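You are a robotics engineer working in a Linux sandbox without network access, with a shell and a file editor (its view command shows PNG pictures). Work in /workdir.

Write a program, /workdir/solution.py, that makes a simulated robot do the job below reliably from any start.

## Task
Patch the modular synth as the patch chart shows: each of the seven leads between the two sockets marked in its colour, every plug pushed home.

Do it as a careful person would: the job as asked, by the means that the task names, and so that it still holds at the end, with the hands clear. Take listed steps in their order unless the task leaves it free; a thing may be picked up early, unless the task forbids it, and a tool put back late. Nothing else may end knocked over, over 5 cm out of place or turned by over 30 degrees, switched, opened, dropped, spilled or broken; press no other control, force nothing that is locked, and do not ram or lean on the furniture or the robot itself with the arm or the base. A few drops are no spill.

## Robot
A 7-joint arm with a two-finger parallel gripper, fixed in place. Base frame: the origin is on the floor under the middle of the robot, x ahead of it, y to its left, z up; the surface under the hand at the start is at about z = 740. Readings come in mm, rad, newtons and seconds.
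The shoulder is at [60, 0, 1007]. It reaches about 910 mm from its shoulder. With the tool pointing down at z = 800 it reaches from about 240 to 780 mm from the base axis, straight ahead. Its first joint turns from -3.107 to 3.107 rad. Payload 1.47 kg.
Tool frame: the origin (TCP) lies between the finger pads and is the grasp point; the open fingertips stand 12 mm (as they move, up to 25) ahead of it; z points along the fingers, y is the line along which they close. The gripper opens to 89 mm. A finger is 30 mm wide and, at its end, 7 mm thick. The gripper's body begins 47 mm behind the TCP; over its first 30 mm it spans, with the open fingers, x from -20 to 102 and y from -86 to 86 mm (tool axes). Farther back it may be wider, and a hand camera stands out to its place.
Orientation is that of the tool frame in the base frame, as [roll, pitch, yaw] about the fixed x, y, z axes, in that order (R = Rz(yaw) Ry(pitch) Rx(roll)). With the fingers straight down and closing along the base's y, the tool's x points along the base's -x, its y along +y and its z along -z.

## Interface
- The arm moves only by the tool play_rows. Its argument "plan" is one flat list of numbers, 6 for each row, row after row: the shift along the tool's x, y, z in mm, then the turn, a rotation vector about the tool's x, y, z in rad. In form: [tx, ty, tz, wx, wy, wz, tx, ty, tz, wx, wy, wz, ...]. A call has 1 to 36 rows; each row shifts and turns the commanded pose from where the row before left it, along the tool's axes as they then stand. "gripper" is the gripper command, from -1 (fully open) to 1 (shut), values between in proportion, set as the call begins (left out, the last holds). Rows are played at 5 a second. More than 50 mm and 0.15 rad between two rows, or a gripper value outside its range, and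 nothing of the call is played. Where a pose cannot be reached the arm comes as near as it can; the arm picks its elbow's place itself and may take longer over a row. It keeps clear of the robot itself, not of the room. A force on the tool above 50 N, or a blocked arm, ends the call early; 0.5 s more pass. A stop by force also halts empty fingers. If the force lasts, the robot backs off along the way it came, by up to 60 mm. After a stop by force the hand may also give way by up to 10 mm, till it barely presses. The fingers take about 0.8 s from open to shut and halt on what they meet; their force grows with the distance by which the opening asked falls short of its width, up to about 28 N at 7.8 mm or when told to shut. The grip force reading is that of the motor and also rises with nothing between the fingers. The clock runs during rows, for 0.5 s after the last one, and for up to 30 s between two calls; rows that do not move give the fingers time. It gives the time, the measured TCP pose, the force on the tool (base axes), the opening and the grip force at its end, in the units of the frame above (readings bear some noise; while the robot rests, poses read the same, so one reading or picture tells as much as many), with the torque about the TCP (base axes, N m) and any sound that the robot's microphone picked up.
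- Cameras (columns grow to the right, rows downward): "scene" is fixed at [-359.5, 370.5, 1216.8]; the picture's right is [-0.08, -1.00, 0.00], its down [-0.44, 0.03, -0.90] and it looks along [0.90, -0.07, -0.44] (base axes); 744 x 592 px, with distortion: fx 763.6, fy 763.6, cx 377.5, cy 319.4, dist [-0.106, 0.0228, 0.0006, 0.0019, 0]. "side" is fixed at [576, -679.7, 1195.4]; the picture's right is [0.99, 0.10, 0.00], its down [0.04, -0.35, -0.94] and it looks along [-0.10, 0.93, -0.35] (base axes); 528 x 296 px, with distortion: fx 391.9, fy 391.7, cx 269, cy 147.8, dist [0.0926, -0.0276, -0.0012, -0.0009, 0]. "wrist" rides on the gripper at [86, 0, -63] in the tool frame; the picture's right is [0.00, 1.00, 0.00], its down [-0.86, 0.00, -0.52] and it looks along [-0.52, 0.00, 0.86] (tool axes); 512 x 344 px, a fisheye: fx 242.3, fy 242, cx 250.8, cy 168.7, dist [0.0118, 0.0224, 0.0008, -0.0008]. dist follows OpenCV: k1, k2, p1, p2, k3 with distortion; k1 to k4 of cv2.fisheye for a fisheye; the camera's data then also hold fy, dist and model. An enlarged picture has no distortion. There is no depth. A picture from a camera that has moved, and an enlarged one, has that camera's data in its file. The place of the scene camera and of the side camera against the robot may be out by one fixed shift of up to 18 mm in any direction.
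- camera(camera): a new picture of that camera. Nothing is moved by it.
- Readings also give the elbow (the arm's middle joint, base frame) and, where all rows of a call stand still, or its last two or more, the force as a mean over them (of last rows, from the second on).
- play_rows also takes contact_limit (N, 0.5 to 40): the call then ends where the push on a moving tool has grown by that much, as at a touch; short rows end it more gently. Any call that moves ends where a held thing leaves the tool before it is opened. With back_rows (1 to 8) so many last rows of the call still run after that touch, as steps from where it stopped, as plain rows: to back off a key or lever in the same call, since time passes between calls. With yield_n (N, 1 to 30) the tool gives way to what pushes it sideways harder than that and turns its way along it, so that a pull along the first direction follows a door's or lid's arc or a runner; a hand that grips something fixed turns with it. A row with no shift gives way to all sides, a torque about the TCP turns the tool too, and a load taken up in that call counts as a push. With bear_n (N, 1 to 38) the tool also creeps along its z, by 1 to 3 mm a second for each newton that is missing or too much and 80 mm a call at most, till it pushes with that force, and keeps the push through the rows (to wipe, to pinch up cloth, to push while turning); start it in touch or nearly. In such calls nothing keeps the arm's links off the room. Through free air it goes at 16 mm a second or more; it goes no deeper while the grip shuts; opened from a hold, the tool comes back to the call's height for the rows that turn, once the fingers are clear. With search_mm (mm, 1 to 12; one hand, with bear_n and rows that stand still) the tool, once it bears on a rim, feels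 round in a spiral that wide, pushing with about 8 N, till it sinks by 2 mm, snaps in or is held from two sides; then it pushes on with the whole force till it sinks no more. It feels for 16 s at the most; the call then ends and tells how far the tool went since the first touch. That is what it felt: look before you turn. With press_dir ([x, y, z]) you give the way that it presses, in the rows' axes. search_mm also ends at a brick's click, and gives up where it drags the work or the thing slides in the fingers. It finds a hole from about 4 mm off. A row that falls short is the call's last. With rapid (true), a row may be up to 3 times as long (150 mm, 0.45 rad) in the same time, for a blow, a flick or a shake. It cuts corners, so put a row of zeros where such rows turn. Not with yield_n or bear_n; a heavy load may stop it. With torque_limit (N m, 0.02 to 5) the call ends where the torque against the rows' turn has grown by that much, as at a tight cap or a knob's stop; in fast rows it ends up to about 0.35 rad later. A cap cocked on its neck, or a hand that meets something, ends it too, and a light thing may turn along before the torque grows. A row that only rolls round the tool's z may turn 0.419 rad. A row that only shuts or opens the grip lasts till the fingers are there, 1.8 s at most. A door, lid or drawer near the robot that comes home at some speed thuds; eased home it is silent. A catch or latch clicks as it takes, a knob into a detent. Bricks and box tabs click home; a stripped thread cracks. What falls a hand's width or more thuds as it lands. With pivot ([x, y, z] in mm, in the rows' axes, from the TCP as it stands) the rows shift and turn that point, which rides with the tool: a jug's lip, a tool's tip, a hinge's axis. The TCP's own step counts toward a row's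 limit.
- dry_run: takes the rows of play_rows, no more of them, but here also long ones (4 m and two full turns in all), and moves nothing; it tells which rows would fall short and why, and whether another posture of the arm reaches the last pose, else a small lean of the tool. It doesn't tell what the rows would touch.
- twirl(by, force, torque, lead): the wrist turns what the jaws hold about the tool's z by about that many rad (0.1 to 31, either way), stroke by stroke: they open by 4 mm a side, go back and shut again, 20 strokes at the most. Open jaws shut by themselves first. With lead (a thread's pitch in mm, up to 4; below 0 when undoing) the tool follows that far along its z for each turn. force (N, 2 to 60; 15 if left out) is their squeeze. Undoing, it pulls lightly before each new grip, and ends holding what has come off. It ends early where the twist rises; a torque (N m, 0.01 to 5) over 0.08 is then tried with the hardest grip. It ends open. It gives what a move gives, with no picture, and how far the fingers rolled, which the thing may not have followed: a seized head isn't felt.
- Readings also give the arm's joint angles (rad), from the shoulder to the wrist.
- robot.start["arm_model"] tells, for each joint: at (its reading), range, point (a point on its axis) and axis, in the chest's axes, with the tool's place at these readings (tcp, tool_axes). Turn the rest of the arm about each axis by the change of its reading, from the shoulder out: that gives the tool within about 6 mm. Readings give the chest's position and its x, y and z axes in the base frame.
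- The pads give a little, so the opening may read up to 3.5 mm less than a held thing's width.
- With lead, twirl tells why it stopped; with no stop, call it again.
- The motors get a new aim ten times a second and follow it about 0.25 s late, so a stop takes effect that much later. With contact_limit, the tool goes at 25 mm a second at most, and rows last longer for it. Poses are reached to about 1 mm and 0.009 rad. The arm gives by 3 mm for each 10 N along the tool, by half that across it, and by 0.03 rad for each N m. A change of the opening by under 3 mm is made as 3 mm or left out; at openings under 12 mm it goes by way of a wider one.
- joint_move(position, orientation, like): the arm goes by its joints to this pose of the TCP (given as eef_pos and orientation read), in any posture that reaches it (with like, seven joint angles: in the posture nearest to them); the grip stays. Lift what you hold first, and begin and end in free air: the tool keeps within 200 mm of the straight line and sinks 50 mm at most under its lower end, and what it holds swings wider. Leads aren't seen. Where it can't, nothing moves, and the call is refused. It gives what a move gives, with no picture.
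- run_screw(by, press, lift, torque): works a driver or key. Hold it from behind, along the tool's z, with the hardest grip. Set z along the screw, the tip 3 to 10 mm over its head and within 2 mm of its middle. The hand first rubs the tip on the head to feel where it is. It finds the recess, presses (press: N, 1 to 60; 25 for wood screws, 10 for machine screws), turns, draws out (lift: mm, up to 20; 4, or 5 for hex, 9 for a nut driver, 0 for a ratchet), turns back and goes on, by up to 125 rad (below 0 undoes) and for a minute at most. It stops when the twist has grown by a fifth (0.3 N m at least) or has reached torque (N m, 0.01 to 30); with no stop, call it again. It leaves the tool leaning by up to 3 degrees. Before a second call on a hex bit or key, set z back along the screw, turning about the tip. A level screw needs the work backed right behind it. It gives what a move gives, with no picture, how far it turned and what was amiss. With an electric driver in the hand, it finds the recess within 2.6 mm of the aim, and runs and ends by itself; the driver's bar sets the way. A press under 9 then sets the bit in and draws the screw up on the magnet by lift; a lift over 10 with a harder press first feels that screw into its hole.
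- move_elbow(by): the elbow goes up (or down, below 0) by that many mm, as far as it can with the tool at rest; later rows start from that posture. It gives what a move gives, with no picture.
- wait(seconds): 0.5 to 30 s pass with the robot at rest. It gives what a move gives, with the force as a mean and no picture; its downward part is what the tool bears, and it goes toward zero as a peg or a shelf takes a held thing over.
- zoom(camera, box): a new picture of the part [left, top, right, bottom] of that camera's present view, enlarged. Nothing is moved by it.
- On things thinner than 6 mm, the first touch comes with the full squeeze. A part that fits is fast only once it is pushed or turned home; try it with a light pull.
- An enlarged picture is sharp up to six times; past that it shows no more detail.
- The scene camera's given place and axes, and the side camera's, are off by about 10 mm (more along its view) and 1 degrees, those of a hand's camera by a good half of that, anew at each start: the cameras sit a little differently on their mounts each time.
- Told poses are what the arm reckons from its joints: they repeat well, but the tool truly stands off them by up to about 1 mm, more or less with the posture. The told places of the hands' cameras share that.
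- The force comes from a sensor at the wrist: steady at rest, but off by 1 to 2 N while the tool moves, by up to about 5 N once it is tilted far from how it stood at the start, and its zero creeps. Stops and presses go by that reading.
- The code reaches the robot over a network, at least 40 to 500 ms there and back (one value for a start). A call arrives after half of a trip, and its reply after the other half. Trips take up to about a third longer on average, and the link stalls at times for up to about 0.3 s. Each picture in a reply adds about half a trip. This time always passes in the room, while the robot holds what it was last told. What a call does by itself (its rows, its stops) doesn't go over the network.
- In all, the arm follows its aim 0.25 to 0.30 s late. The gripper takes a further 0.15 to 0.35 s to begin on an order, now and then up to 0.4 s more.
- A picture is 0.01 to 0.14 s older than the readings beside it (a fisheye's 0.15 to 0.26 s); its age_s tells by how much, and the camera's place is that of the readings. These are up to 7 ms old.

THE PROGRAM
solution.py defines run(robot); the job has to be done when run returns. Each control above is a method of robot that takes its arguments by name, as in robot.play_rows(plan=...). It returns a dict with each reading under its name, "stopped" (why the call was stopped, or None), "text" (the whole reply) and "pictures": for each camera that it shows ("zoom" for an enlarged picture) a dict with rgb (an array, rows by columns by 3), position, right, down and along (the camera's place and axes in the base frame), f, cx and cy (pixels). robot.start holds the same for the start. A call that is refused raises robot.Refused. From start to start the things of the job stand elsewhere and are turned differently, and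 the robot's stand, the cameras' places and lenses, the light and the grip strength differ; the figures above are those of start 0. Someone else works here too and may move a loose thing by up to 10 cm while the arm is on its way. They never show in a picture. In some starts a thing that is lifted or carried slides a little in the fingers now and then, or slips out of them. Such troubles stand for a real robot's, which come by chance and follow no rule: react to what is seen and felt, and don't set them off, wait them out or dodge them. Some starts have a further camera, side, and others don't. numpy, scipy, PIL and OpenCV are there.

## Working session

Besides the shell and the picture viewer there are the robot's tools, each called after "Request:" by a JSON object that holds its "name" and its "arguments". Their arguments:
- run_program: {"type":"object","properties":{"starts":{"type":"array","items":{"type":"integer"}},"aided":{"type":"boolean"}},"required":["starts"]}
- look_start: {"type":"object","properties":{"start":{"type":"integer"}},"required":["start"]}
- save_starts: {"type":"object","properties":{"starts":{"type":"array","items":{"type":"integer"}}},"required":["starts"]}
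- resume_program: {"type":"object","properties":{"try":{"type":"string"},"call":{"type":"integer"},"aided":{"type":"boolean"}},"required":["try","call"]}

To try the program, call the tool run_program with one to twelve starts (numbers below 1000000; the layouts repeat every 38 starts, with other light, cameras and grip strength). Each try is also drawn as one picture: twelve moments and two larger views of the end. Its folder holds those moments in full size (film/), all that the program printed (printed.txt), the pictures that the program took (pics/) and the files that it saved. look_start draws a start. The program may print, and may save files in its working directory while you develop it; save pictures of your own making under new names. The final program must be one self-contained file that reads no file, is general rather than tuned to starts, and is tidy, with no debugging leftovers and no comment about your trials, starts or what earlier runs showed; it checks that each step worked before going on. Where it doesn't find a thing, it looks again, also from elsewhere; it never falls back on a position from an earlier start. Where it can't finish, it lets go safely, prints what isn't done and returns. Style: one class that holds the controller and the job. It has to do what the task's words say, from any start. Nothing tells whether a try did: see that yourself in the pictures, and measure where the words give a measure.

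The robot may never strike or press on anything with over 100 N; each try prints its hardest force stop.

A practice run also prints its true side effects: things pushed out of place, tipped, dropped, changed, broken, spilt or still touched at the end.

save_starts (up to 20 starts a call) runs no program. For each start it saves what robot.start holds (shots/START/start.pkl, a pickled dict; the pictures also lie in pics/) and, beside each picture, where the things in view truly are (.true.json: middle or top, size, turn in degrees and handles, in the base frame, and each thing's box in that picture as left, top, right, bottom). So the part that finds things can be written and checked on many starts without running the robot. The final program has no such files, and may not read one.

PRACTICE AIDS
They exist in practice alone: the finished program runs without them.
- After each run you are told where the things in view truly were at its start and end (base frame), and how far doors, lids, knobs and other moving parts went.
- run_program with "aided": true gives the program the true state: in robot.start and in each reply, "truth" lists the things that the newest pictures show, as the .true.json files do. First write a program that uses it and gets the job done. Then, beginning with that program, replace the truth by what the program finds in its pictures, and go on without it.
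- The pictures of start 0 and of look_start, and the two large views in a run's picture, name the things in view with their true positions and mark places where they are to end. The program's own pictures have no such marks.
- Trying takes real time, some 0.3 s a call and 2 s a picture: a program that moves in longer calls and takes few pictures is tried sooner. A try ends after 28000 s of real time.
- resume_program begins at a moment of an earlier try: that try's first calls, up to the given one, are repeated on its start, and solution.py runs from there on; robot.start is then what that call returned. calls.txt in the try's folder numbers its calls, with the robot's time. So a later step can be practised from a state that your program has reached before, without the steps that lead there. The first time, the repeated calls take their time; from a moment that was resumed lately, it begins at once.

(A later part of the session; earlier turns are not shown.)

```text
   [11 t=19.0 rt=23] play_rows 13 {} p=[473.3, -166.9, 928.0] F=[-0.6, 0.7, -0.6] w=88.7 q=[-0.5, -0.1, 0.2, 2.3, -0.5, 0.9, 1.7]   
   [12] zoom {'camera': 'wrist', 'box': [113, 47, 381, 235]} 
   [13 t=25.8 rt=29] play_rows 27 {} p=[471.5, -197.5, 927.6] F=[0.3, 0.1, 0.2] w=88.7 q=[-0.7, 0.2, 0.1, 1.9, 0.3, 1.3, -2.3]   
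   [14] zoom {'camera': 'wrist', 'box': [113, 47, 382, 235]} 
SYN [ 472.07 -181.9   793.33] [ 3.04 -1.51 -1.92 -0.13  0.71  0.11] 6
   [15 t=29.1 rt=33] play_rows 11 {} p=[495.2, 137.5, 1064.4] F=[-0.7, 0.2, -0.1] w=88.7 q=[-0.2, 0.1, 0.5, 1.6, -0.0, 1.6, -2.3]   
   [16] zoom {'camera': 'wrist', 'box': [94, 4, 396, 216]} 
   [17 t=32.0 rt=35] play_rows 10 {} p=[356.9, -184.9, 1062.5] F=[-0.3, 0.1, 0.3] w=88.7 q=[-0.6, -0.3, 0.1, 2.0, 0.0, 1.6, -2.1]   
   [18] zoom {'camera': 'wrist', 'box': [94, 4, 397, 216]} 
   [19 t=35.0 rt=37] play_rows 11 {} p=[436.0, -399.5, 1056.8] F=[0.1, 0.3, -0.9] w=88.7 q=[-0.8, 0.0, -0.0, 1.8, 0.0, 1.0, -1.4]   
   [20] zoom {'camera': 'wrist', 'box': [94, 5, 397, 217]} 
no orange
   [21 t=37.4 rt=39] play_rows 8 {'gripper': 0.51} p=[296.0, -304.7, 946.1] F=[-0.2, 0.1, 0.1] w=22.0 q=[-0.8, -0.1, -0.1, 2.2, -0.0, 1.3, -1.9]   
   [22] zoom {'camera': 'wrist', 'box': [116, 20, 378, 203]} 
   [23 t=40.0 rt=41] play_rows 9 {} p=[267.9, -266.1, 821.3] F=[-0.2, 0.3, -0.1] w=22.0 q=[-0.8, -0.2, -0.1, 2.7, -0.0, 0.6, -2.8]   
   [24] zoom {'camera': 'wrist', 'box': [174, 135, 311, 232]} 
no white
   [25 t=43.4 rt=44] play_rows 13 {'gripper': 0.51} p=[525.6, 94.8, 943.0] F=[-0.5, 0.2, 0.0] w=22.0 q=[-0.3, 0.2, 0.5, 1.8, -0.1, 1.3, -2.1]   
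   [26] zoom {'camera': 'wrist', 'box': [113, 18, 377, 203]} 
   [27 t=45.4 rt=46] joint_move 0 {'position': [453.79, 92.56, 920.0], 'like': [0.23, -0.16, 0.0, 2.36, 0.0, 0.94, -1.25], 'orientation': [3.14, 0.0, 1.48]} p=[453.8, 92.1, 919.6] F=[0.1, 0.4, -0.3] w=22.0 q=[0.2, -0.2, 0.0, 2.4, -0.0, 0.9, -1.3]   
   [28 t=47.0 rt=46] play_rows 5 {} p=[482.2, 99.4, 821.9] F=[-0.4, 0.3, -0.2] w=22.0 q=[0.2, 0.1, 0.0, 2.4, 0.0, 0.7, -1.3]   
   [29] zoom {'camera': 'wrist', 'box': [177, 136, 314, 232]}

start 9: the program ran to its end; ended at 75 s after 40 calls; force stops 0; side effects: none; picture: runs/013_start9/film.png
truly, at the start (base frame, mm): red patch lead middle [464.0, 294.0, 744.0]; red patch plug middle [462.0, 195.0, 745.0], turned -44.0 degrees; red patch plug middle [505.0, 202.0, 745.0], turned 13.0 degrees; yellow patch lead middle [421.0, -251.0, 742.0]; yellow patch plug middle [347.0, -184.0, 745.0], turned -143.0 degrees; yellow patch plug middle [384.0, -158.0, 745.0], turned -135.0 degrees; purple patch lead middle [713.0, -409.0, 742.0]; purple patch plug middle [648.0, -332.0, 745.0], turned -150.0 degrees; purple patch plug middle [687.0, -312.0, 745.0], turned -149.0 degrees; blue patch lead middle [337.0, 193.0, 742.0]; blue patch plug middle [293.0, 104.0, 745.0], turned 168.0 degrees; blue patch plug middle [335.0, 94.0, 745.0], turned 167.0 degrees; green patch lead middle [580.0, 282.0, 742.0]; green patch plug middle [558.0, 184.0, 745.0], turned -176.0 degrees; green patch plug middle [602.0, 184.0, 745.0], turned -176.0 degrees; orange patch lead middle [461.0, -475.0, 742.0]
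truly, at the end (base frame, mm): red patch lead middle [464.0, 294.0, 744.0]; red patch plug middle [462.0, 195.0, 745.0], turned -44.0 degrees; red patch plug middle [505.0, 202.0, 745.0], turned 13.0 degrees; yellow patch lead middle [421.0, -251.0, 742.0]; yellow patch plug middle [347.0, -184.0, 745.0], turned -143.0 degrees; yellow patch plug middle [384.0, -158.0, 745.0], turned -135.0 degrees; purple patch lead middle [713.0, -409.0, 742.0]; purple patch plug middle [648.0, -332.0, 745.0], turned -150.0 degrees; purple patch plug middle [687.0, -312.0, 745.0], turned -149.0 degrees; blue patch lead middle [337.0, 193.0, 742.0]; blue patch plug middle [293.0, 104.0, 745.0], turned 168.0 degrees; blue patch plug middle [335.0, 94.0, 745.0], turned 167.0 degrees; green patch lead middle [580.0, 282.0, 742.0]; green patch plug middle [558.0, 184.0, 745.0], turned -176.0 degrees; green patch plug middle [602.0, 184.0, 745.0], turned -176.0 degrees; orange patch lead middle [461.0, -475.0, 742.0]
9.9] F=[0.3, 0.4, 0.3] w=88.7 q=[-0.6, -0.7, -0.1, 2.3, 0.4, 1.2, 2.1]   
   [18 t=32.7 rt=34] play_rows 8 {} p=[456.7, -185.2, 879.5] F=[0.0, 0.0, 0.2] w=88.7 q=[-0.4, -0.1, -0.1, 2.6, 0.9, 0.4, 1.6]   
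   [19] zoom {'camera': 'wrist', 'box': [122, 46, 398, 239]} 
   [20 t=36.7 rt=37] play_rows 13 {} p=[497.6, -73.0, 929.3] F=[0.4, 0.8, -0.3] w=88.7 q=[-0.4, -0.0, 0.4, 2.2, -0.5, 1.1, 2.0]   
   [21] zoom {'camera': 'wrist', 'box': [121, 46, 395, 237]} 
   [22 t=43.9 rt=42] play_rows 27 {} p=[495.1, -102.4, 928.7] F=[0.0, 0.5, 0.6] w=88.7 q=[-0.5, 0.1, 0.1, 2.1, 0.4, 1.2, -2.1]   
   [23] zoom {'camera': 'wrist', 'box': [121, 44, 395, 237]} 
SYN [496.21 -87.66 793.21] [-6.27 -1.5   5.29  0.14 -0.07  0.2 ] 5
   [24 t=48.4 rt=45] play_rows 15 {} p=[539.8, 228.6, 1063.5] F=[-0.2, 0.7, 0.2] w=88.7 q=[0.0, 0.4, 0.6, 1.2, -0.2, 1.7, -2.5]   
   [25] zoom {'camera': 'wrist', 'box': [101, 3, 409, 218]} 
   [26 t=51.7 rt=47] play_rows 10 {} p=[375.3, -56.1, 1062.8] F=[-0.3, 0.7, 0.3] w=88.7 q=[-0.4, -0.4, 0.2, 2.1, 0.1, 1.6, -2.3]   
   [27] zoom {'camera': 'wrist', 'box': [102, 4, 409, 219]} 
   [28 t=54.7 rt=49] play_rows 9 {} p=[463.5, -343.4, 1063.9] F=[-0.4, 0.2, 0.2] w=88.7 q=[-0.6, 0.2, -0.1, 1.5, 0.0, 1.4, -2.2]   
   [29] zoom {'camera': 'wrist', 'box': [102, 3, 409, 218]} 
no orange
   [30 t=57.4 rt=51] play_rows 7 {'gripper': 0.51} p=[384.3, -204.8, 944.7] F=[-0.1, 0.2, 0.5] w=22.0 q=[-0.6, -0.1, -0.0, 2.2, -0.0, 1.2, -2.6]   
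   [31] zoom {'camera': 'wrist', 'box': [121, 17, 390, 205]} 
   [32 t=59.7 rt=53] play_rows 5 {} p=[340.7, -177.5, 821.5] F=[-0.2, 0.7, 0.3] w=22.0 q=[-0.6, -0.2, 0.0, 2.7, 0.0, 0.6, -2.8]   
   [33] zoom {'camera': 'wrist', 'box': [191, 134, 334, 235]} 
no white
   [34 t=63.4 rt=56] play_rows 12 {'gripper': 0.51} p=[502.3, 209.9, 943.4] F=[-0.7, 0.7, 0.1] w=22.0 q=[-0.1, 0.3, 0.6, 1.8, -0.1, 1.3, -2.2]   
   [35] zoom {'camera': 'wrist', 'box': [121, 16, 391, 205]} 
   [36 t=65.7 rt=58] play_rows 5 {} p=[454.3, 189.5, 1120.6] F=[0.4, 0.2, 0.0] w=22.0 q=[-0.1, 0.1, 0.6, 1.5, -0.0, 1.8, -2.3]   
   [37 t=69.3 rt=59] joint_move 0 {'position': [428.16, 157.1, 955.53], 'like': [1.16, 0.37, -0.89, 1.74, 0.21, 1.73, 0.03], 'orientation': [3.01, 0.55, 0.12]} p=[427.9, 157.1, 955.3] F=[-0.4, 0.6, 0.4] w=22.0 q=[1.1, 0.3, -0.8, 1.7, 0.2, 1.7, 0.1]   
   [39 t=74.7 rt=62] play_rows 21 {} p=[456.2, 188.3, 821.7] F=[0.0, 0.3, 0.2] w=22.0 q=[1.7, 0.4, -1.2, 2.3, 0.6, 0.8, 2.4]   
   [40] zoom {'camera': 'wrist', 'box': [191, 134, 334, 234]}

start 12: the program ran to its end; ended at 65 s after 31 calls; force stops 0; side effects: none; picture: runs/013_start12/film.png
truly, at the start (base frame, mm): red patch lead middle [404.0, 240.0, 742.0]; red patch plug middle [413.0, 141.0, 745.0], turned -159.0 degrees; red patch plug middle [455.0, 154.0, 745.0], turned -160.0 degrees; yellow patch lead middle [244.0, -307.0, 742.0]; yellow patch plug middle [266.0, -209.0, 745.0], turned 157.0 degrees; yellow patch plug middle [306.0, -228.0, 745.0], turned 158.0 degrees; purple patch lead middle [503.0, -485.0, 742.0]; purple patch plug middle [475.0, -390.0, 745.0], turned -174.0 degrees; purple patch plug middle [518.0, -386.0, 745.0], turned -173.0 degrees; blue patch lead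 middle [231.0, 91.0, 742.0]; blue patch plug middle [243.0, -8.0, 745.0], turned -158.0 degrees; blue patch plug middle [285.0, 7.0, 745.0], turned -158.0 degrees; green patch lead middle [512.0, 201.0, 742.0]; green patch plug middle [490.0, 103.0, 745.0], turned -177.0 degrees; green patch plug middle [534.0, 103.0, 745.0], turned -177.0 degrees; orange patch lead middle [407.0, -493.0, 742.0]
truly, at the end (base frame, mm): red patch lead middle [404.0, 240.0, 742.0]; red patch plug middle [413.0, 141.0, 745.0], turned -159.0 degrees; red patch plug middle [455.0, 154.0, 745.0], turned -160.0 degrees; yellow patch lead middle [244.0, -307.0, 742.0]; yellow patch plug middle [266.0, -209.0, 745.0], turned 157.0 degrees; yellow patch plug middle [306.0, -228.0, 745.0], turned 158.0 degrees; purple patch lead middle [503.0, -485.0, 742.0]; purple patch plug middle [475.0, -390.0, 745.0], turned -174.0 degrees; purple patch plug middle [518.0, -386.0, 745.0], turned -173.0 degrees; blue patch lead middle [231.0, 91.0, 742.0]; blue patch plug middle [243.0, -8.0, 745.0], turned -158.0 degrees; blue patch plug middle [285.0, 7.0, 745.0], turned -158.0 degrees; green patch lead middle [512.0, 201.0, 742.0]; green patch plug middle [490.0, 103.0, 745.0], turned -177.0 degrees; green patch plug middle [534.0, 103.0, 745.0], turned -177.0 degrees; orange patch lead middle [407.0, -493.0, 742.0]
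wrist', 'box': [120, 41, 384, 226]} 
   [10 t=26.1 rt=26] play_rows 6 {} p=[315.1, -33.7, 1119.6] F=[-0.9, -1.0, 1.7] w=89.0 q=[0.7, -1.3, -0.3, 2.6, -0.7, 1.5, -2.4]   
   [11 t=31.7 rt=29] joint_move 0 {'position': [315.7, -209.47, 1120.0], 'like': [-0.85, -0.68, -0.12, 2.31, 0.43, 1.35, 1.84], 'orientation': [-3.14, 0.52, -2.85]} p=[315.5, -209.3, 1120.3] F=[-0.7, -1.0, 1.4] w=89.0 q=[-0.9, -0.7, -0.1, 2.3, 0.4, 1.4, 1.8]   
   [12 t=34.0 rt=30] play_rows 8 {} p=[376.6, -249.4, 879.2] F=[-0.5, -1.2, 1.4] w=89.0 q=[-0.7, -0.2, -0.1, 2.6, 0.8, 0.6, 1.4]   
   [13] zoom {'camera': 'wrist', 'box': [129, 57, 387, 238]} 
   [14 t=37.7 rt=33] play_rows 13 {} p=[412.2, -134.9, 929.3] F=[0.2, -0.4, 0.0] w=89.0 q=[-0.8, -0.4, 0.6, 2.5, -0.3, 0.9, 1.6]   
   [15] zoom {'camera': 'wrist', 'box': [127, 54, 386, 235]} 
   [16 t=44.4 rt=38] play_rows 27 {} p=[408.9, -164.6, 927.7] F=[0.1, -0.7, 0.5] w=89.0 q=[-0.4, -0.1, -0.3, 2.2, 0.4, 1.2, -2.3]   
   [17] zoom {'camera': 'wrist', 'box': [126, 52, 386, 235]} 
SYN [ 410.66 -149.11  793.14] [ -2.52  -5.77 -10.98  -0.57  -0.56  -0.05] 5
   [18 t=47.8 rt=41] play_rows 11 {} p=[450.7, 178.4, 1062.8] F=[0.4, -0.4, -0.3] w=89.0 q=[0.1, 0.0, 0.3, 1.7, 0.0, 1.6, -2.1]   
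   [19] zoom {'camera': 'wrist', 'box': [106, 8, 404, 217]} 
   [20 t=51.0 rt=43] play_rows 11 {} p=[281.9, -144.1, 1062.8] F=[0.3, -0.1, -0.4] w=89.0 q=[-0.3, -0.6, -0.2, 2.2, -0.1, 1.7, -2.5]   
   [21] zoom {'camera': 'wrist', 'box': [104, 7, 403, 216]} 
   [22 t=53.8 rt=45] play_rows 9 {} p=[385.3, -406.1, 1064.3] F=[0.0, -0.2, 0.0] w=89.0 q=[-0.5, 0.2, -0.5, 1.6, 0.1, 1.4, -2.5]   
   [23] zoom {'camera': 'wrist', 'box': [106, 8, 405, 217]} 
no orange
   [24 t=56.3 rt=47] play_rows 8 {'gripper': 0.51} p=[297.0, -237.5, 944.0] F=[0.3, -0.3, -0.6] w=22.1 q=[-0.4, -0.3, -0.4, 2.4, -0.1, 1.3, -2.2]   
   [25] zoom {'camera': 'wrist', 'box': [126, 24, 384, 204]} 
   [26 t=58.4 rt=49] play_rows 5 {} p=[269.2, -201.0, 822.0] F=[0.2, -0.3, -0.2] w=22.1 q=[-0.5, -0.4, -0.3, 2.9, -0.2, 0.6, -1.8]   
   [27] zoom {'camera': 'wrist', 'box': [191, 139, 321, 231]} 
no white
   [28 t=62.2 rt=51] play_rows 14 {'gripper': 0.51} p=[454.8, 151.5, 944.5] F=[0.4, -0.2, -0.5] w=22.1 q=[0.2, 0.0, 0.1, 2.1, 0.0, 1.3, -2.4]   
   [29] zoom {'camera': 'wrist', 'box': [126, 23, 384, 203]} 
   [30 t=64.9 rt=53] play_rows 9 {} p=[408.9, 148.4, 821.1] F=[0.1, -0.5, -0.1] w=22.1 q=[0.2, -0.0, 0.2, 2.6, 0.0, 0.6, -1.5]   
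   [31] zoom {'camera': 'wrist', 'box': [192, 139, 324, 231]}

start 13: the program ran to its end; ended at 66 s after 32 calls; force stops 0; side effects: none; picture: runs/013_start13/film.png
truly, at the start (base frame, mm): red patch lead middle [173.0, 594.0, 742.0]; red patch plug middle [232.0, 515.0, 745.0], turned -127.0 degrees; red patch plug middle [261.0, 548.0, 745.0], turned -128.0 degrees; yellow patch lead middle [459.0, 15.0, 742.0]; yellow patch plug middle [386.0, 83.0, 745.0], turned -144.0 degrees; yellow patch plug middle [423.0, 108.0, 745.0], turned -143.0 degrees; purple patch lead middle [674.0, 114.0, 742.0]; purple patch plug middle [606.0, 186.0, 745.0], turned -147.0 degrees; purple patch plug middle [644.0, 209.0, 745.0], turned -146.0 degrees; blue patch lead middle [174.0, 432.0, 742.0]; blue patch plug middle [211.0, 365.0, 745.0], turned -143.0 degrees; blue patch plug middle [254.0, 374.0, 745.0], turned -170.0 degrees; green patch lead middle [219.0, 671.0, 742.0]; green patch plug middle [302.0, 617.0, 745.0], turned -107.0 degrees; green patch plug middle [317.0, 658.0, 745.0], turned -107.0 degrees; orange patch lead middle [505.0, 88.0, 742.0]
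truly, at the end (base frame, mm): red patch lead middle [173.0, 594.0, 742.0]; red patch plug middle [232.0, 515.0, 745.0], turned -127.0 degrees; red patch plug middle [261.0, 548.0, 745.0], turned -128.0 degrees; yellow patch lead middle [459.0, 15.0, 742.0]; yellow patch plug middle [386.0, 83.0, 745.0], turned -144.0 degrees; yellow patch plug middle [423.0, 108.0, 745.0], turned -143.0 degrees; purple patch lead middle [674.0, 114.0, 742.0]; purple patch plug middle [606.0, 186.0, 745.0], turned -147.0 degrees; purple patch plug middle [644.0, 209.0, 745.0], turned -146.0 degrees; blue patch lead middle [174.0, 432.0, 742.0]; blue patch plug middle [211.0, 365.0, 745.0], turned -143.0 degrees; blue patch plug middle [254.0, 374.0, 745.0], turned -170.0 degrees; green patch lead middle [219.0, 671.0, 742.0]; green patch plug middle [302.0, 617.0, 745.0], turned -107.0 degrees; green patch plug middle [317.0, 658.0, 745.0], turned -107.0 degrees; orange patch lead middle [505.0, 88.0, 742.0]
, -0.7, -0.1, -2.6]   
   [10] zoom {'camera': 'wrist', 'box': [120, 41, 386, 227]} 
   [11 t=24.7 rt=26] play_rows 1 {} p=[379.3, 302.3, 919.5] F=[0.3, 0.0, -0.4] w=88.9 q=[1.1, -0.3, -0.5, 2.7, -0.6, 0.1, -2.7]   
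   [12 t=30.8 rt=28] joint_move 0 {'position': [465.69, 249.26, 920.0], 'like': [0.5, -0.12, -0.01, 2.47, 0.71, 0.46, 1.93], 'orientation': [-3.14, 0.52, -2.03]} p=[466.2, 249.7, 920.4] F=[0.3, 0.0, -0.5] w=88.9 q=[0.5, -0.1, 0.0, 2.5, 0.7, 0.5, 1.9]   
   [13 t=32.1 rt=29] play_rows 3 {} p=[475.7, 254.1, 878.8] F=[0.1, -0.1, -0.3] w=88.9 q=[0.5, 0.0, 0.0, 2.4, 0.9, 0.4, 1.8]   
   [14] zoom {'camera': 'wrist', 'box': [122, 42, 386, 227]} 
   [15 t=35.9 rt=32] play_rows 13 {} p=[418.0, 360.2, 928.4] F=[0.0, 0.1, -0.3] w=88.9 q=[0.7, 0.2, 0.3, 1.9, -0.5, 1.2, 2.0]   
   [16] zoom {'camera': 'wrist', 'box': [121, 42, 387, 227]} 
   [17 t=42.8 rt=36] play_rows 27 {} p=[438.2, 336.8, 927.4] F=[0.3, 0.2, 0.0] w=88.9 q=[0.1, 0.2, 0.5, 1.9, 0.3, 1.1, -1.9]   
   [18] zoom {'camera': 'wrist', 'box': [122, 42, 388, 228]} 
SYN [427.92 347.91 792.15] [-2.72  4.13 -3.27 -0.07 -0.11  0.06] 6
   [19 t=46.2 rt=39] play_rows 10 {} p=[183.0, 508.6, 1059.3] F=[0.1, 0.1, -0.3] w=88.9 q=[0.4, -0.1, 0.9, 1.9, 0.0, 1.0, -0.5]   
   [20] zoom {'camera': 'wrist', 'box': [101, 2, 403, 213]} 
   [21 t=49.2 rt=41] play_rows 10 {} p=[264.7, 204.4, 1062.9] F=[0.2, 0.2, -0.3] w=88.9 q=[0.3, -1.0, 0.3, 2.5, 0.3, 1.3, -0.3]   
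   [22] zoom {'camera': 'wrist', 'box': [101, 1, 402, 212]} 
   [23 t=52.3 rt=43] play_rows 10 {} p=[574.6, 123.1, 1061.2] F=[0.3, 0.0, -0.2] w=88.9 q=[-0.1, -0.0, 0.3, 1.9, 0.0, 1.0, -0.0]   
   [24] zoom {'camera': 'wrist', 'box': [101, 2, 403, 213]} 
no orange
   [25 t=55.0 rt=45] play_rows 8 {'gripper': 0.51} p=[383.0, 85.1, 949.4] F=[0.1, 0.2, -0.2] w=22.4 q=[-0.1, -0.5, 0.4, 2.5, 0.2, 1.1, 0.4]   
   [26] zoom {'camera': 'wrist', 'box': [124, 13, 386, 196]} 
   [27 t=60.5 rt=48] play_rows 21 {} p=[381.0, 89.4, 822.4] F=[0.2, 0.0, -0.1] w=22.4 q=[0.3, -0.2, 0.0, 2.7, -0.0, 0.6, -1.9]   
   [28] zoom {'camera': 'wrist', 'box': [187, 125, 324, 220]} 
no white
   [29 t=64.0 rt=50] play_rows 12 {'gripper': 0.51} p=[211.5, 466.3, 942.7] F=[0.2, 0.1, 0.0] w=22.4 q=[0.6, -0.1, 0.6, 2.3, 0.0, 0.7, -1.0]   
   [30] zoom {'camera': 'wrist', 'box': [124, 16, 384, 198]} 
   [31 t=66.0 rt=51] play_rows 5 {} p=[225.8, 519.5, 819.9] F=[0.2, 0.0, -0.1] w=22.4 q=[0.7, 0.5, 0.6, 1.9, -0.4, 0.8, -1.0]   
   [32] zoom {'camera': 'wrist', 'box': [186, 126, 324, 223]}

start 16: the program ran to its end; ended at 64 s after 32 calls; force stops 0; side effects: none; picture: runs/013_start16/film.png
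truly, at the start (base frame, mm): red patch lead middle [169.0, 641.0, 742.0]; red patch plug middle [206.0, 549.0, 745.0], turned -142.0 degrees; red patch plug middle [242.0, 574.0, 745.0], turned -145.0 degrees; yellow patch lead middle [464.0, 197.0, 742.0]; yellow patch plug middle [365.0, 213.0, 745.0], turned -111.0 degrees; yellow patch plug middle [382.0, 254.0, 745.0], turned -104.0 degrees; purple patch lead middle [694.0, 120.0, 743.0]; purple patch plug middle [638.0, 212.0, 745.0], turned -159.0 degrees; purple patch plug middle [683.0, 211.0, 745.0], turned -151.0 degrees; blue patch lead middle [106.0, 356.0, 742.0]; blue patch plug middle [197.0, 317.0, 745.0], turned -98.0 degrees; blue patch plug middle [205.0, 360.0, 745.0], turned -98.0 degrees; green patch lead middle [200.0, 690.0, 742.0]; green patch plug middle [256.0, 607.0, 745.0], turned -131.0 degrees; green patch plug middle [286.0, 640.0, 745.0], turned -131.0 degrees; orange patch lead middle [660.0, 94.0, 744.0]
truly, at the end (base frame, mm): red patch lead middle [169.0, 641.0, 742.0]; red patch plug middle [206.0, 549.0, 745.0], turned -142.0 degrees; red patch plug middle [242.0, 574.0, 745.0], turned -145.0 degrees; yellow patch lead middle [464.0, 197.0, 742.0]; yellow patch plug middle [365.0, 213.0, 745.0], turned -111.0 degrees; yellow patch plug middle [382.0, 254.0, 745.0], turned -104.0 degrees; purple patch lead middle [694.0, 120.0, 743.0]; purple patch plug middle [638.0, 212.0, 745.0], turned -159.0 degrees; purple patch plug middle [683.0, 211.0, 745.0], turned -151.0 degrees; blue patch lead middle [106.0, 356.0, 742.0]; blue patch plug middle [197.0, 317.0, 745.0], turned -98.0 degrees; blue patch plug middle [205.0, 360.0, 745.0], turned -98.0 degrees; green patch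 lead middle [200.0, 690.0, 742.0]; green patch plug middle [256.0, 607.0, 745.0], turned -131.0 degrees; green patch plug middle [286.0, 640.0, 745.0], turned -131.0 degrees; orange patch lead middle [660.0, 94.0, 744.0]
-0.1, -2.6]   
   [10] zoom {'camera': 'wrist', 'box': [116, 29, 391, 222]} 
   [11 t=24.0 rt=25] play_rows 1 {} p=[363.0, 295.3, 919.8] F=[0.5, -0.1, -0.5] w=88.8 q=[1.0, -0.4, -0.4, 2.8, -0.6, 0.1, -2.7]   
   [12 t=30.0 rt=28] joint_move 0 {'position': [449.81, 242.96, 920.0], 'like': [0.55, -0.18, -0.05, 2.53, 0.7, 0.46, 1.93], 'orientation': [-3.14, 0.52, -2.02]} p=[450.2, 243.4, 920.3] F=[0.3, -0.2, -0.3] w=88.8 q=[0.5, -0.2, 0.0, 2.5, 0.7, 0.5, 1.9]   
   [13 t=31.3 rt=29] play_rows 3 {} p=[459.2, 247.6, 880.9] F=[0.2, -0.1, -0.2] w=88.8 q=[0.5, -0.1, 0.0, 2.5, 0.9, 0.4, 1.8]   
   [14] zoom {'camera': 'wrist', 'box': [117, 30, 392, 222]} 
   [15 t=34.9 rt=32] play_rows 13 {} p=[399.3, 352.9, 928.5] F=[0.8, 0.1, -0.5] w=88.8 q=[0.6, 0.2, 0.4, 2.0, -0.5, 1.2, 2.1]   
   [16] zoom {'camera': 'wrist', 'box': [118, 33, 392, 224]} 
   [17 t=41.6 rt=36] play_rows 27 {} p=[421.3, 328.5, 928.9] F=[-0.4, -0.4, 0.2] w=88.8 q=[0.1, 0.2, 0.5, 2.0, 0.4, 1.1, -2.0]   
   [18] zoom {'camera': 'wrist', 'box': [118, 32, 391, 223]} 
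SYN [410.28 340.32 793.  ] [-1.72  8.96  5.52 -0.17 -0.24 -0.24] 6
   [19 t=44.8 rt=39] play_rows 10 {} p=[164.9, 495.3, 1063.5] F=[0.3, -0.3, -0.3] w=88.8 q=[0.4, -0.2, 0.9, 2.0, 0.1, 1.1, -0.6]   
   [20] zoom {'camera': 'wrist', 'box': [102, 0, 407, 206]} 
   [21 t=47.7 rt=41] play_rows 10 {} p=[247.5, 194.0, 1063.6] F=[0.5, 0.1, -0.3] w=88.8 q=[0.3, -1.0, 0.3, 2.6, 0.3, 1.4, -0.3]   
   [22] zoom {'camera': 'wrist', 'box': [100, 0, 406, 206]} 
   [23 t=50.6 rt=43] play_rows 10 {} p=[558.0, 117.9, 1063.3] F=[0.6, 0.0, -0.4] w=88.8 q=[-0.1, -0.1, 0.3, 1.9, 0.0, 1.0, -0.0]   
   [24] zoom {'camera': 'wrist', 'box': [100, 0, 406, 207]} 
no orange
   [25 t=53.4 rt=45] play_rows 9 {'gripper': 0.51} p=[317.4, 184.3, 943.0] F=[0.5, 0.0, -0.4] w=22.1 q=[0.3, -0.8, 0.4, 2.8, 0.3, 0.9, -0.4]   
   [26] zoom {'camera': 'wrist', 'box': [121, 6, 388, 193]} 
   [27 t=58.0 rt=47] play_rows 17 {} p=[356.6, 215.3, 821.1] F=[0.1, -0.2, -0.1] w=22.1 q=[0.5, -0.1, 0.1, 2.6, 0.0, 0.6, -2.2]   
   [28] zoom {'camera': 'wrist', 'box': [183, 120, 328, 221]} 
no white
   [29 t=61.1 rt=49] play_rows 11 {'gripper': 0.51} p=[209.5, 547.4, 950.2] F=[0.4, -0.2, -0.1] w=22.1 q=[0.9, 0.4, 0.4, 1.7, -0.2, 1.2, -1.4]   
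   [30] zoom {'camera': 'wrist', 'box': [121, 8, 387, 194]} 
   [31 t=63.3 rt=51] play_rows 7 {} p=[201.2, 554.8, 821.5] F=[0.0, 0.1, -0.1] w=22.1 q=[1.0, 0.5, 0.3, 1.8, -0.2, 0.9, -0.8]   
   [32] zoom {'camera': 'wrist', 'box': [183, 118, 327, 219]}

start 19: the program ran to its end; ended at 59 s after 31 calls; force stops 0; side effects: none; picture: runs/013_start19/film.png
truly, at the start (base frame, mm): red patch lead middle [217.0, 565.0, 744.0]; red patch plug middle [306.0, 512.0, 745.0], turned -113.0 degrees; red patch plug middle [314.0, 563.0, 745.0], turned -105.0 degrees; yellow patch lead middle [466.0, 89.0, 742.0]; yellow patch plug middle [425.0, 179.0, 745.0], turned -166.0 degrees; yellow patch plug middle [468.0, 188.0, 745.0], turned -165.0 degrees; purple patch lead middle [773.0, 138.0, 742.0]; purple patch plug middle [683.0, 183.0, 745.0], turned -127.0 degrees; purple patch plug middle [711.0, 217.0, 745.0], turned -126.0 degrees; blue patch lead middle [231.0, 410.0, 742.0]; blue patch plug middle [297.0, 339.0, 745.0], turned -131.0 degrees; blue patch plug middle [325.0, 373.0, 745.0], turned -131.0 degrees; green patch lead middle [332.0, 663.0, 742.0]; green patch plug middle [397.0, 587.0, 745.0], turned -123.0 degrees; green patch plug middle [423.0, 623.0, 745.0], turned -123.0 degrees; orange patch lead middle [687.0, 71.0, 742.0]
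truly, at the end (base frame, mm): red patch lead middle [217.0, 565.0, 744.0]; red patch plug middle [306.0, 512.0, 745.0], turned -113.0 degrees; red patch plug middle [314.0, 563.0, 745.0], turned -105.0 degrees; yellow patch lead middle [466.0, 89.0, 742.0]; yellow patch plug middle [425.0, 179.0, 745.0], turned -166.0 degrees; yellow patch plug middle [468.0, 188.0, 745.0], turned -165.0 degrees; purple patch lead middle [773.0, 138.0, 742.0]; purple patch plug middle [683.0, 183.0, 745.0], turned -127.0 degrees; purple patch plug middle [711.0, 217.0, 745.0], turned -126.0 degrees; blue patch lead middle [231.0, 410.0, 742.0]; blue patch plug middle [297.0, 339.0, 745.0], turned -131.0 degrees; blue patch plug middle [325.0, 373.0, 745.0], turned -131.0 degrees; green patch lead middle [332.0, 663.0, 742.0]; green patch plug middle [397.0, 587.0, 745.0], turned -123.0 degrees; green patch plug middle [423.0, 623.0, 745.0], turned -123.0 degrees; orange patch lead middle [687.0, 71.0, 742.0]
43, 386, 232]} 
   [9 t=25.7 rt=23] joint_move 0 {'position': [438.3, 292.52, 886.7], 'like': [0.91, -0.05, -0.12, 2.57, 1.03, 0.01, 2.09], 'orientation': [-3.14, 0.61, -2.33]} p=[438.2, 292.8, 886.8] F=[-0.4, -0.2, 0.6] w=89.0 q=[0.7, -0.0, 0.1, 2.6, 1.1, 0.0, 2.0]   
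   [10 t=26.9 rt=24] play_rows 3 {} p=[438.2, 292.7, 886.7] F=[-0.3, -0.2, 0.2] w=89.0 q=[0.7, -0.0, 0.1, 2.6, 1.1, 0.0, 2.0]   
   [11] zoom {'camera': 'wrist', 'box': [120, 44, 389, 233]} 
   [12 t=28.9 rt=26] play_rows 6 {} p=[530.5, 241.1, 879.4] F=[-0.3, -0.1, 0.1] w=89.0 q=[0.5, 0.1, -0.1, 2.3, 0.8, 0.5, 1.7]   
   [13] zoom {'camera': 'wrist', 'box': [122, 47, 390, 234]} 
   [14 t=32.4 rt=28] play_rows 13 {} p=[466.3, 343.2, 928.3] F=[-0.2, -0.6, 0.0] w=89.0 q=[0.9, 0.3, -0.1, 1.9, -0.5, 1.1, 1.9]   
   [15] zoom {'camera': 'wrist', 'box': [120, 44, 389, 232]} 
   [16 t=38.9 rt=33] play_rows 27 {} p=[488.2, 324.4, 929.5] F=[0.0, 0.0, 0.3] w=89.0 q=[0.2, 0.4, 0.3, 1.7, 0.3, 1.2, -2.0]   
   [17] zoom {'camera': 'wrist', 'box': [120, 44, 388, 232]} 
SYN [476.84 333.43 793.39] [-3.23  0.36 -1.15 -0.1   0.17  0.08] 6
   [18 t=42.0 rt=35] play_rows 11 {} p=[226.7, 515.5, 1065.1] F=[-0.2, -0.4, 0.2] w=89.0 q=[0.7, 0.3, 0.7, 1.5, -0.2, 1.4, -2.1]   
   [19] zoom {'camera': 'wrist', 'box': [100, 4, 403, 216]} 
   [20 t=44.6 rt=37] play_rows 9 {} p=[383.2, 249.4, 1064.4] F=[-0.2, -0.3, 0.4] w=89.0 q=[0.3, -0.1, 0.3, 1.8, 0.0, 1.6, -2.3]   
   [21] zoom {'camera': 'wrist', 'box': [101, 3, 404, 215]} 
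   [22 t=47.1 rt=40] play_rows 9 {} p=[656.5, 149.6, 1064.8] F=[-0.2, -0.5, 0.2] w=89.0 q=[0.1, 0.6, 0.2, 1.0, -0.1, 1.6, -2.1]   
   [23] zoom {'camera': 'wrist', 'box': [101, 2, 405, 215]} 
no orange
   [24 t=49.5 rt=41] play_rows 8 {'gripper': 0.51} p=[465.0, 195.6, 944.7] F=[0.3, -0.2, -0.1] w=22.1 q=[0.1, 0.1, 0.3, 1.9, -0.0, 1.3, -2.4]   
   [25] zoom {'camera': 'wrist', 'box': [120, 17, 383, 201]} 
   [26 t=52.4 rt=43] play_rows 11 {} p=[423.4, 187.7, 821.9] F=[0.0, -0.3, 0.0] w=22.1 q=[0.2, 0.0, 0.3, 2.5, -0.0, 0.6, -1.3]   
   [27] zoom {'camera': 'wrist', 'box': [185, 131, 323, 228]} 
no white
   [28 t=55.1 rt=45] play_rows 10 {'gripper': 0.51} p=[278.6, 466.3, 941.5] F=[-0.3, -0.4, 0.2] w=22.1 q=[0.5, 0.0, 0.7, 2.2, -0.1, 0.7, -0.1]   
   [29] zoom {'camera': 'wrist', 'box': [121, 16, 385, 201]} 
   [30 t=58.7 rt=48] play_rows 13 {} p=[298.6, 515.3, 821.6] F=[0.0, -0.5, -0.1] w=22.1 q=[0.5, 0.6, 0.7, 1.8, -0.5, 0.9, -1.3]   
   [31] zoom {'camera': 'wrist', 'box': [185, 130, 324, 228]}

start 22: the program ran to its end; ended at 59 s after 32 calls; force stops 0; side effects: none; picture: runs/013_start22/film.png
truly, at the start (base frame, mm): red patch lead middle [235.0, 549.0, 742.0]; red patch plug middle [275.0, 458.0, 745.0], turned -141.0 degrees; red patch plug middle [310.0, 484.0, 745.0], turned -141.0 degrees; yellow patch lead middle [570.0, 1.0, 744.0]; yellow patch plug middle [485.0, 53.0, 745.0], turned -134.0 degrees; yellow patch plug middle [517.0, 83.0, 745.0], turned -136.0 degrees; purple patch lead middle [790.0, 80.0, 742.0]; purple patch plug middle [731.0, 161.0, 745.0], turned -154.0 degrees; purple patch plug middle [771.0, 178.0, 745.0], turned -153.0 degrees; blue patch lead middle [216.0, 271.0, 742.0]; blue patch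 plug middle [304.0, 224.0, 745.0], turned -103.0 degrees; blue patch plug middle [316.0, 267.0, 745.0], turned -103.0 degrees; green patch lead middle [333.0, 614.0, 742.0]; green patch plug middle [343.0, 514.0, 745.0], turned -158.0 degrees; green patch plug middle [385.0, 528.0, 745.0], turned -158.0 degrees; orange patch lead middle [669.0, -29.0, 742.0]
truly, at the end (base frame, mm): red patch lead middle [235.0, 549.0, 742.0]; red patch plug middle [275.0, 458.0, 745.0], turned -141.0 degrees; red patch plug middle [310.0, 484.0, 745.0], turned -141.0 degrees; yellow patch lead middle [570.0, 1.0, 744.0]; yellow patch plug middle [485.0, 53.0, 745.0], turned -134.0 degrees; yellow patch plug middle [517.0, 83.0, 745.0], turned -136.0 degrees; purple patch lead middle [790.0, 80.0, 742.0]; purple patch plug middle [731.0, 161.0, 745.0], turned -154.0 degrees; purple patch plug middle [771.0, 178.0, 745.0], turned -153.0 degrees; blue patch lead middle [216.0, 271.0, 742.0]; blue patch plug middle [304.0, 224.0, 745.0], turned -103.0 degrees; blue patch plug middle [316.0, 267.0, 745.0], turned -103.0 degrees; green patch lead middle [333.0, 614.0, 742.0]; green patch plug middle [343.0, 514.0, 745.0], turned -158.0 degrees; green patch plug middle [385.0, 528.0, 745.0], turned -158.0 degrees; orange patch lead middle [669.0, -29.0, 742.0]
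.1, -0.1, 2.6, 1.1, 0.1, 1.9]   
   [10 t=27.7 rt=29] play_rows 3 {} p=[458.6, 245.4, 886.9] F=[0.3, 0.4, 1.0] w=88.8 q=[0.8, -0.1, -0.1, 2.6, 1.1, 0.1, 1.9]   
   [11] zoom {'camera': 'wrist', 'box': [121, 46, 389, 234]} 
   [12 t=29.5 rt=31] play_rows 5 {} p=[549.6, 193.9, 880.1] F=[0.4, 0.3, 0.5] w=88.8 q=[0.6, 0.2, -0.3, 2.2, 0.9, 0.6, 1.6]   
   [13] zoom {'camera': 'wrist', 'box': [123, 48, 388, 234]} 
   [14 t=33.0 rt=33] play_rows 13 {} p=[484.7, 297.6, 927.2] F=[0.2, 0.2, 0.2] w=88.8 q=[0.9, 0.2, -0.2, 2.0, -0.5, 1.0, 1.8]   
   [15] zoom {'camera': 'wrist', 'box': [120, 45, 388, 233]} 
   [16 t=39.5 rt=38] play_rows 27 {} p=[507.5, 275.4, 928.2] F=[0.2, 0.4, -0.3] w=88.8 q=[0.3, 0.4, 0.1, 1.7, 0.4, 1.3, -2.1]   
   [17] zoom {'camera': 'wrist', 'box': [120, 45, 387, 233]} 
SYN [495.54 286.23 793.13] [-1.74 -1.34 -2.29 -0.49 -0.28 -0.36] 6
   [18 t=42.7 rt=40] play_rows 11 {} p=[279.0, 524.2, 1063.2] F=[0.1, 0.3, -0.3] w=88.8 q=[0.9, 0.6, 0.4, 0.9, -0.2, 1.8, -2.2]   
   [19] zoom {'camera': 'wrist', 'box': [102, 4, 404, 215]} 
   [20 t=45.4 rt=43] play_rows 10 {} p=[406.0, 194.1, 1063.3] F=[0.2, 0.2, -0.4] w=88.8 q=[0.3, -0.1, 0.2, 1.9, 0.0, 1.6, -2.4]   
   [21] zoom {'camera': 'wrist', 'box': [102, 2, 405, 214]} 
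   [22 t=48.0 rt=45] play_rows 9 {} p=[674.9, 100.3, 1064.6] F=[0.2, 0.2, -0.3] w=88.8 q=[0.2, 0.6, -0.1, 0.9, 0.0, 1.6, -2.2]   
   [23] zoom {'camera': 'wrist', 'box': [102, 2, 405, 214]} 
no orange
   [24 t=50.1 rt=47] play_rows 7 {'gripper': 0.51} p=[526.9, 55.3, 944.6] F=[0.2, 0.2, -0.4] w=21.6 q=[0.2, 0.2, -0.1, 1.9, 0.0, 1.3, -2.3]   
   [25] zoom {'camera': 'wrist', 'box': [123, 18, 385, 202]} 
   [26 t=51.8 rt=48] play_rows 5 {} p=[479.3, 60.5, 821.4] F=[0.0, 0.1, -0.2] w=21.6 q=[0.2, 0.1, -0.0, 2.4, 0.0, 0.7, -2.2]   
   [27] zoom {'camera': 'wrist', 'box': [183, 134, 320, 230]} 
no white
   [28 t=55.1 rt=51] play_rows 13 {'gripper': 0.51} p=[297.7, 492.1, 943.9] F=[0.1, 0.3, -0.4] w=21.6 q=[0.8, 0.5, 0.4, 1.5, -0.2, 1.4, -2.2]   
   [29] zoom {'camera': 'wrist', 'box': [122, 18, 386, 202]} 
   [30 t=57.2 rt=52] joint_move 0 {'position': [254.82, 439.05, 920.0], 'like': [1.15, 0.09, 0.0, 2.08, -0.0, 0.98, -1.1], 'orientation': [3.14, 0.0, 2.25]} p=[254.9, 439.0, 920.6] F=[0.1, 0.1, -0.1] w=21.6 q=[1.1, 0.1, 0.0, 2.1, -0.0, 1.0, -1.1]   
   [31 t=58.8 rt=53] play_rows 5 {} p=[269.8, 464.5, 820.9] F=[0.0, 0.3, -0.2] w=21.6 q=[1.1, 0.3, 0.0, 2.1, -0.0, 0.7, -1.1]   
   [32] zoom {'camera': 'wrist', 'box': [184, 133, 322, 229]}

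start 23: the program ran to its end; ended at 118 s after 55 calls; force stops 0; side effects: none; picture: runs/013_start23/film.png
truly, at the start (base frame, mm): red patch lead middle [507.0, 260.0, 742.0]; red patch plug middle [462.0, 171.0, 745.0], turned 169.0 degrees; red patch plug middle [505.0, 161.0, 745.0], turned 168.0 degrees; yellow patch lead middle [338.0, -254.0, 745.0]; yellow patch plug middle [305.0, -158.0, 745.0], turned 179.0 degrees; yellow patch plug middle [349.0, -159.0, 745.0], turned -177.0 degrees; purple patch lead middle [594.0, -443.0, 742.0]; purple patch plug middle [533.0, -364.0, 745.0], turned -153.0 degrees; purple patch plug middle [573.0, -346.0, 745.0], turned -152.0 degrees; blue patch lead middle [369.0, 134.0, 742.0]; blue patch plug middle [369.0, 64.0, 745.0], turned -32.0 degrees; blue patch plug middle [409.0, 47.0, 745.0], turned 154.0 degrees; green patch lead middle [649.0, 250.0, 742.0]; green patch plug middle [629.0, 152.0, 745.0], turned -176.0 degrees; green patch plug middle [673.0, 153.0, 745.0], turned -176.0 degrees; orange patch lead middle [422.0, -314.0, 742.0]
truly, at the end (base frame, mm): red patch lead middle [507.0, 260.0, 742.0]; red patch plug middle [462.0, 171.0, 745.0], turned 169.0 degrees; red patch plug middle [505.0, 161.0, 745.0], turned 168.0 degrees; yellow patch lead middle [338.0, -254.0, 745.0]; yellow patch plug middle [305.0, -158.0, 745.0], turned 179.0 degrees; yellow patch plug middle [349.0, -159.0, 745.0], turned -177.0 degrees; purple patch lead middle [594.0, -443.0, 742.0]; purple patch plug middle [533.0, -364.0, 745.0], turned -153.0 degrees; purple patch plug middle [573.0, -346.0, 745.0], turned -152.0 degrees; blue patch lead middle [369.0, 134.0, 742.0];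 blue patch plug middle [369.0, 64.0, 745.0], turned -32.0 degrees; blue patch plug middle [409.0, 47.0, 745.0], turned 154.0 degrees; green patch lead middle [649.0, 250.0, 742.0]; green patch plug middle [629.0, 152.0, 745.0], turned -176.0 degrees; green patch plug middle [673.0, 153.0, 745.0], turned -176.0 degrees; orange patch lead middle [422.0, -314.0, 742.0]
27], 'like': [0.24, -1.04, -0.3, 2.41, -0.29, 1.34, -0.17], 'orientation': [3.04, -0.39, 0.24]} p=[333.9, -74.4, 1134.5] F=[0.2, -0.2, 0.1] w=88.8 q=[0.2, -1.0, -0.3, 2.4, -0.3, 1.3, -0.2]   
   [35 t=79.2 rt=61] joint_move 0 {'position': [398.61, -151.45, 1120.0], 'like': [-0.56, -0.64, -0.07, 2.31, 0.4, 1.16, 2.11], 'orientation': [3.14, 0.52, -2.84]} p=[398.7, -152.0, 1120.3] F=[0.0, 0.0, 0.0] w=88.8 q=[-0.5, -0.6, -0.1, 2.3, 0.4, 1.2, 2.1]   
   [36 t=81.7 rt=63] play_rows 8 {} p=[464.7, -176.2, 880.0] F=[0.1, -0.1, 0.1] w=88.8 q=[-0.4, -0.1, -0.1, 2.6, 0.9, 0.5, 1.6]   
   [37] zoom {'camera': 'wrist', 'box': [115, 47, 396, 244]} 
   [38 t=85.8 rt=65] play_rows 13 {} p=[500.1, -62.7, 928.5] F=[0.1, -0.3, 0.1] w=88.8 q=[-0.3, -0.0, 0.4, 2.2, -0.5, 1.1, 1.9]   
   [39] zoom {'camera': 'wrist', 'box': [117, 47, 395, 241]} 
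   [40 t=93.0 rt=69] play_rows 27 {} p=[499.2, -94.8, 927.9] F=[0.1, -0.1, 0.0] w=88.8 q=[-0.5, 0.1, 0.1, 2.1, 0.4, 1.2, -2.1]   
   [41] zoom {'camera': 'wrist', 'box': [117, 46, 395, 241]} 
SYN [499.28 -78.52 792.93] [-4.24 -1.73  8.95  0.97 -0.14 -0.52] 6
   [42 t=97.7 rt=71] play_rows 15 {} p=[529.0, 239.1, 1061.9] F=[0.1, -0.1, 0.3] w=88.8 q=[0.0, 0.4, 0.6, 1.3, -0.2, 1.7, -2.5]   
   [43] zoom {'camera': 'wrist', 'box': [100, 4, 410, 222]} 
   [44 t=101.2 rt=73] play_rows 10 {} p=[377.6, -56.6, 1062.8] F=[0.2, 0.0, 0.1] w=88.8 q=[-0.4, -0.4, 0.2, 2.1, 0.1, 1.6, -2.3]   
   [45] zoom {'camera': 'wrist', 'box': [101, 7, 410, 223]} 
   [46 t=104.4 rt=75] play_rows 9 {} p=[479.2, -336.5, 1064.8] F=[0.0, 0.2, 0.0] w=88.8 q=[-0.6, 0.2, -0.1, 1.5, 0.0, 1.4, -2.2]   
   [47] zoom {'camera': 'wrist', 'box': [99, 6, 408, 222]} 
no orange
   [48 t=107.4 rt=77] play_rows 8 {'gripper': 0.51} p=[343.1, -180.2, 944.0] F=[0.1, -0.1, 0.0] w=21.6 q=[-0.6, -0.3, 0.0, 2.4, -0.0, 1.2, -2.6]   
   [49] zoom {'camera': 'wrist', 'box': [120, 18, 392, 208]} 
   [50 t=110.0 rt=79] play_rows 6 {} p=[305.0, -149.3, 821.5] F=[0.1, 0.0, 0.2] w=21.6 q=[-0.6, -0.4, 0.1, 2.9, 0.1, 0.6, -2.1]   
   [51] zoom {'camera': 'wrist', 'box': [185, 139, 331, 241]} 
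no white
   [52 t=113.8 rt=81] play_rows 12 {'gripper': 0.51} p=[503.7, 184.1, 943.4] F=[0.1, -0.2, 0.2] w=21.6 q=[-0.1, 0.2, 0.6, 1.8, -0.1, 1.3, -2.1]   
   [53] zoom {'camera': 'wrist', 'box': [119, 19, 391, 210]} 
   [54 t=117.6 rt=83] play_rows 12 {} p=[463.2, 179.3, 820.8] F=[0.3, -0.1, 0.3] w=21.6 q=[-0.0, 0.2, 0.4, 2.3, -0.1, 0.7, -0.9]   
   [55] zoom {'camera': 'wrist', 'box': [185, 139, 332, 241]}

start 24: the program ran to its end; ended at 46 s after 18 calls; force stops 0; side effects: none; picture: runs/013_start24/film.png
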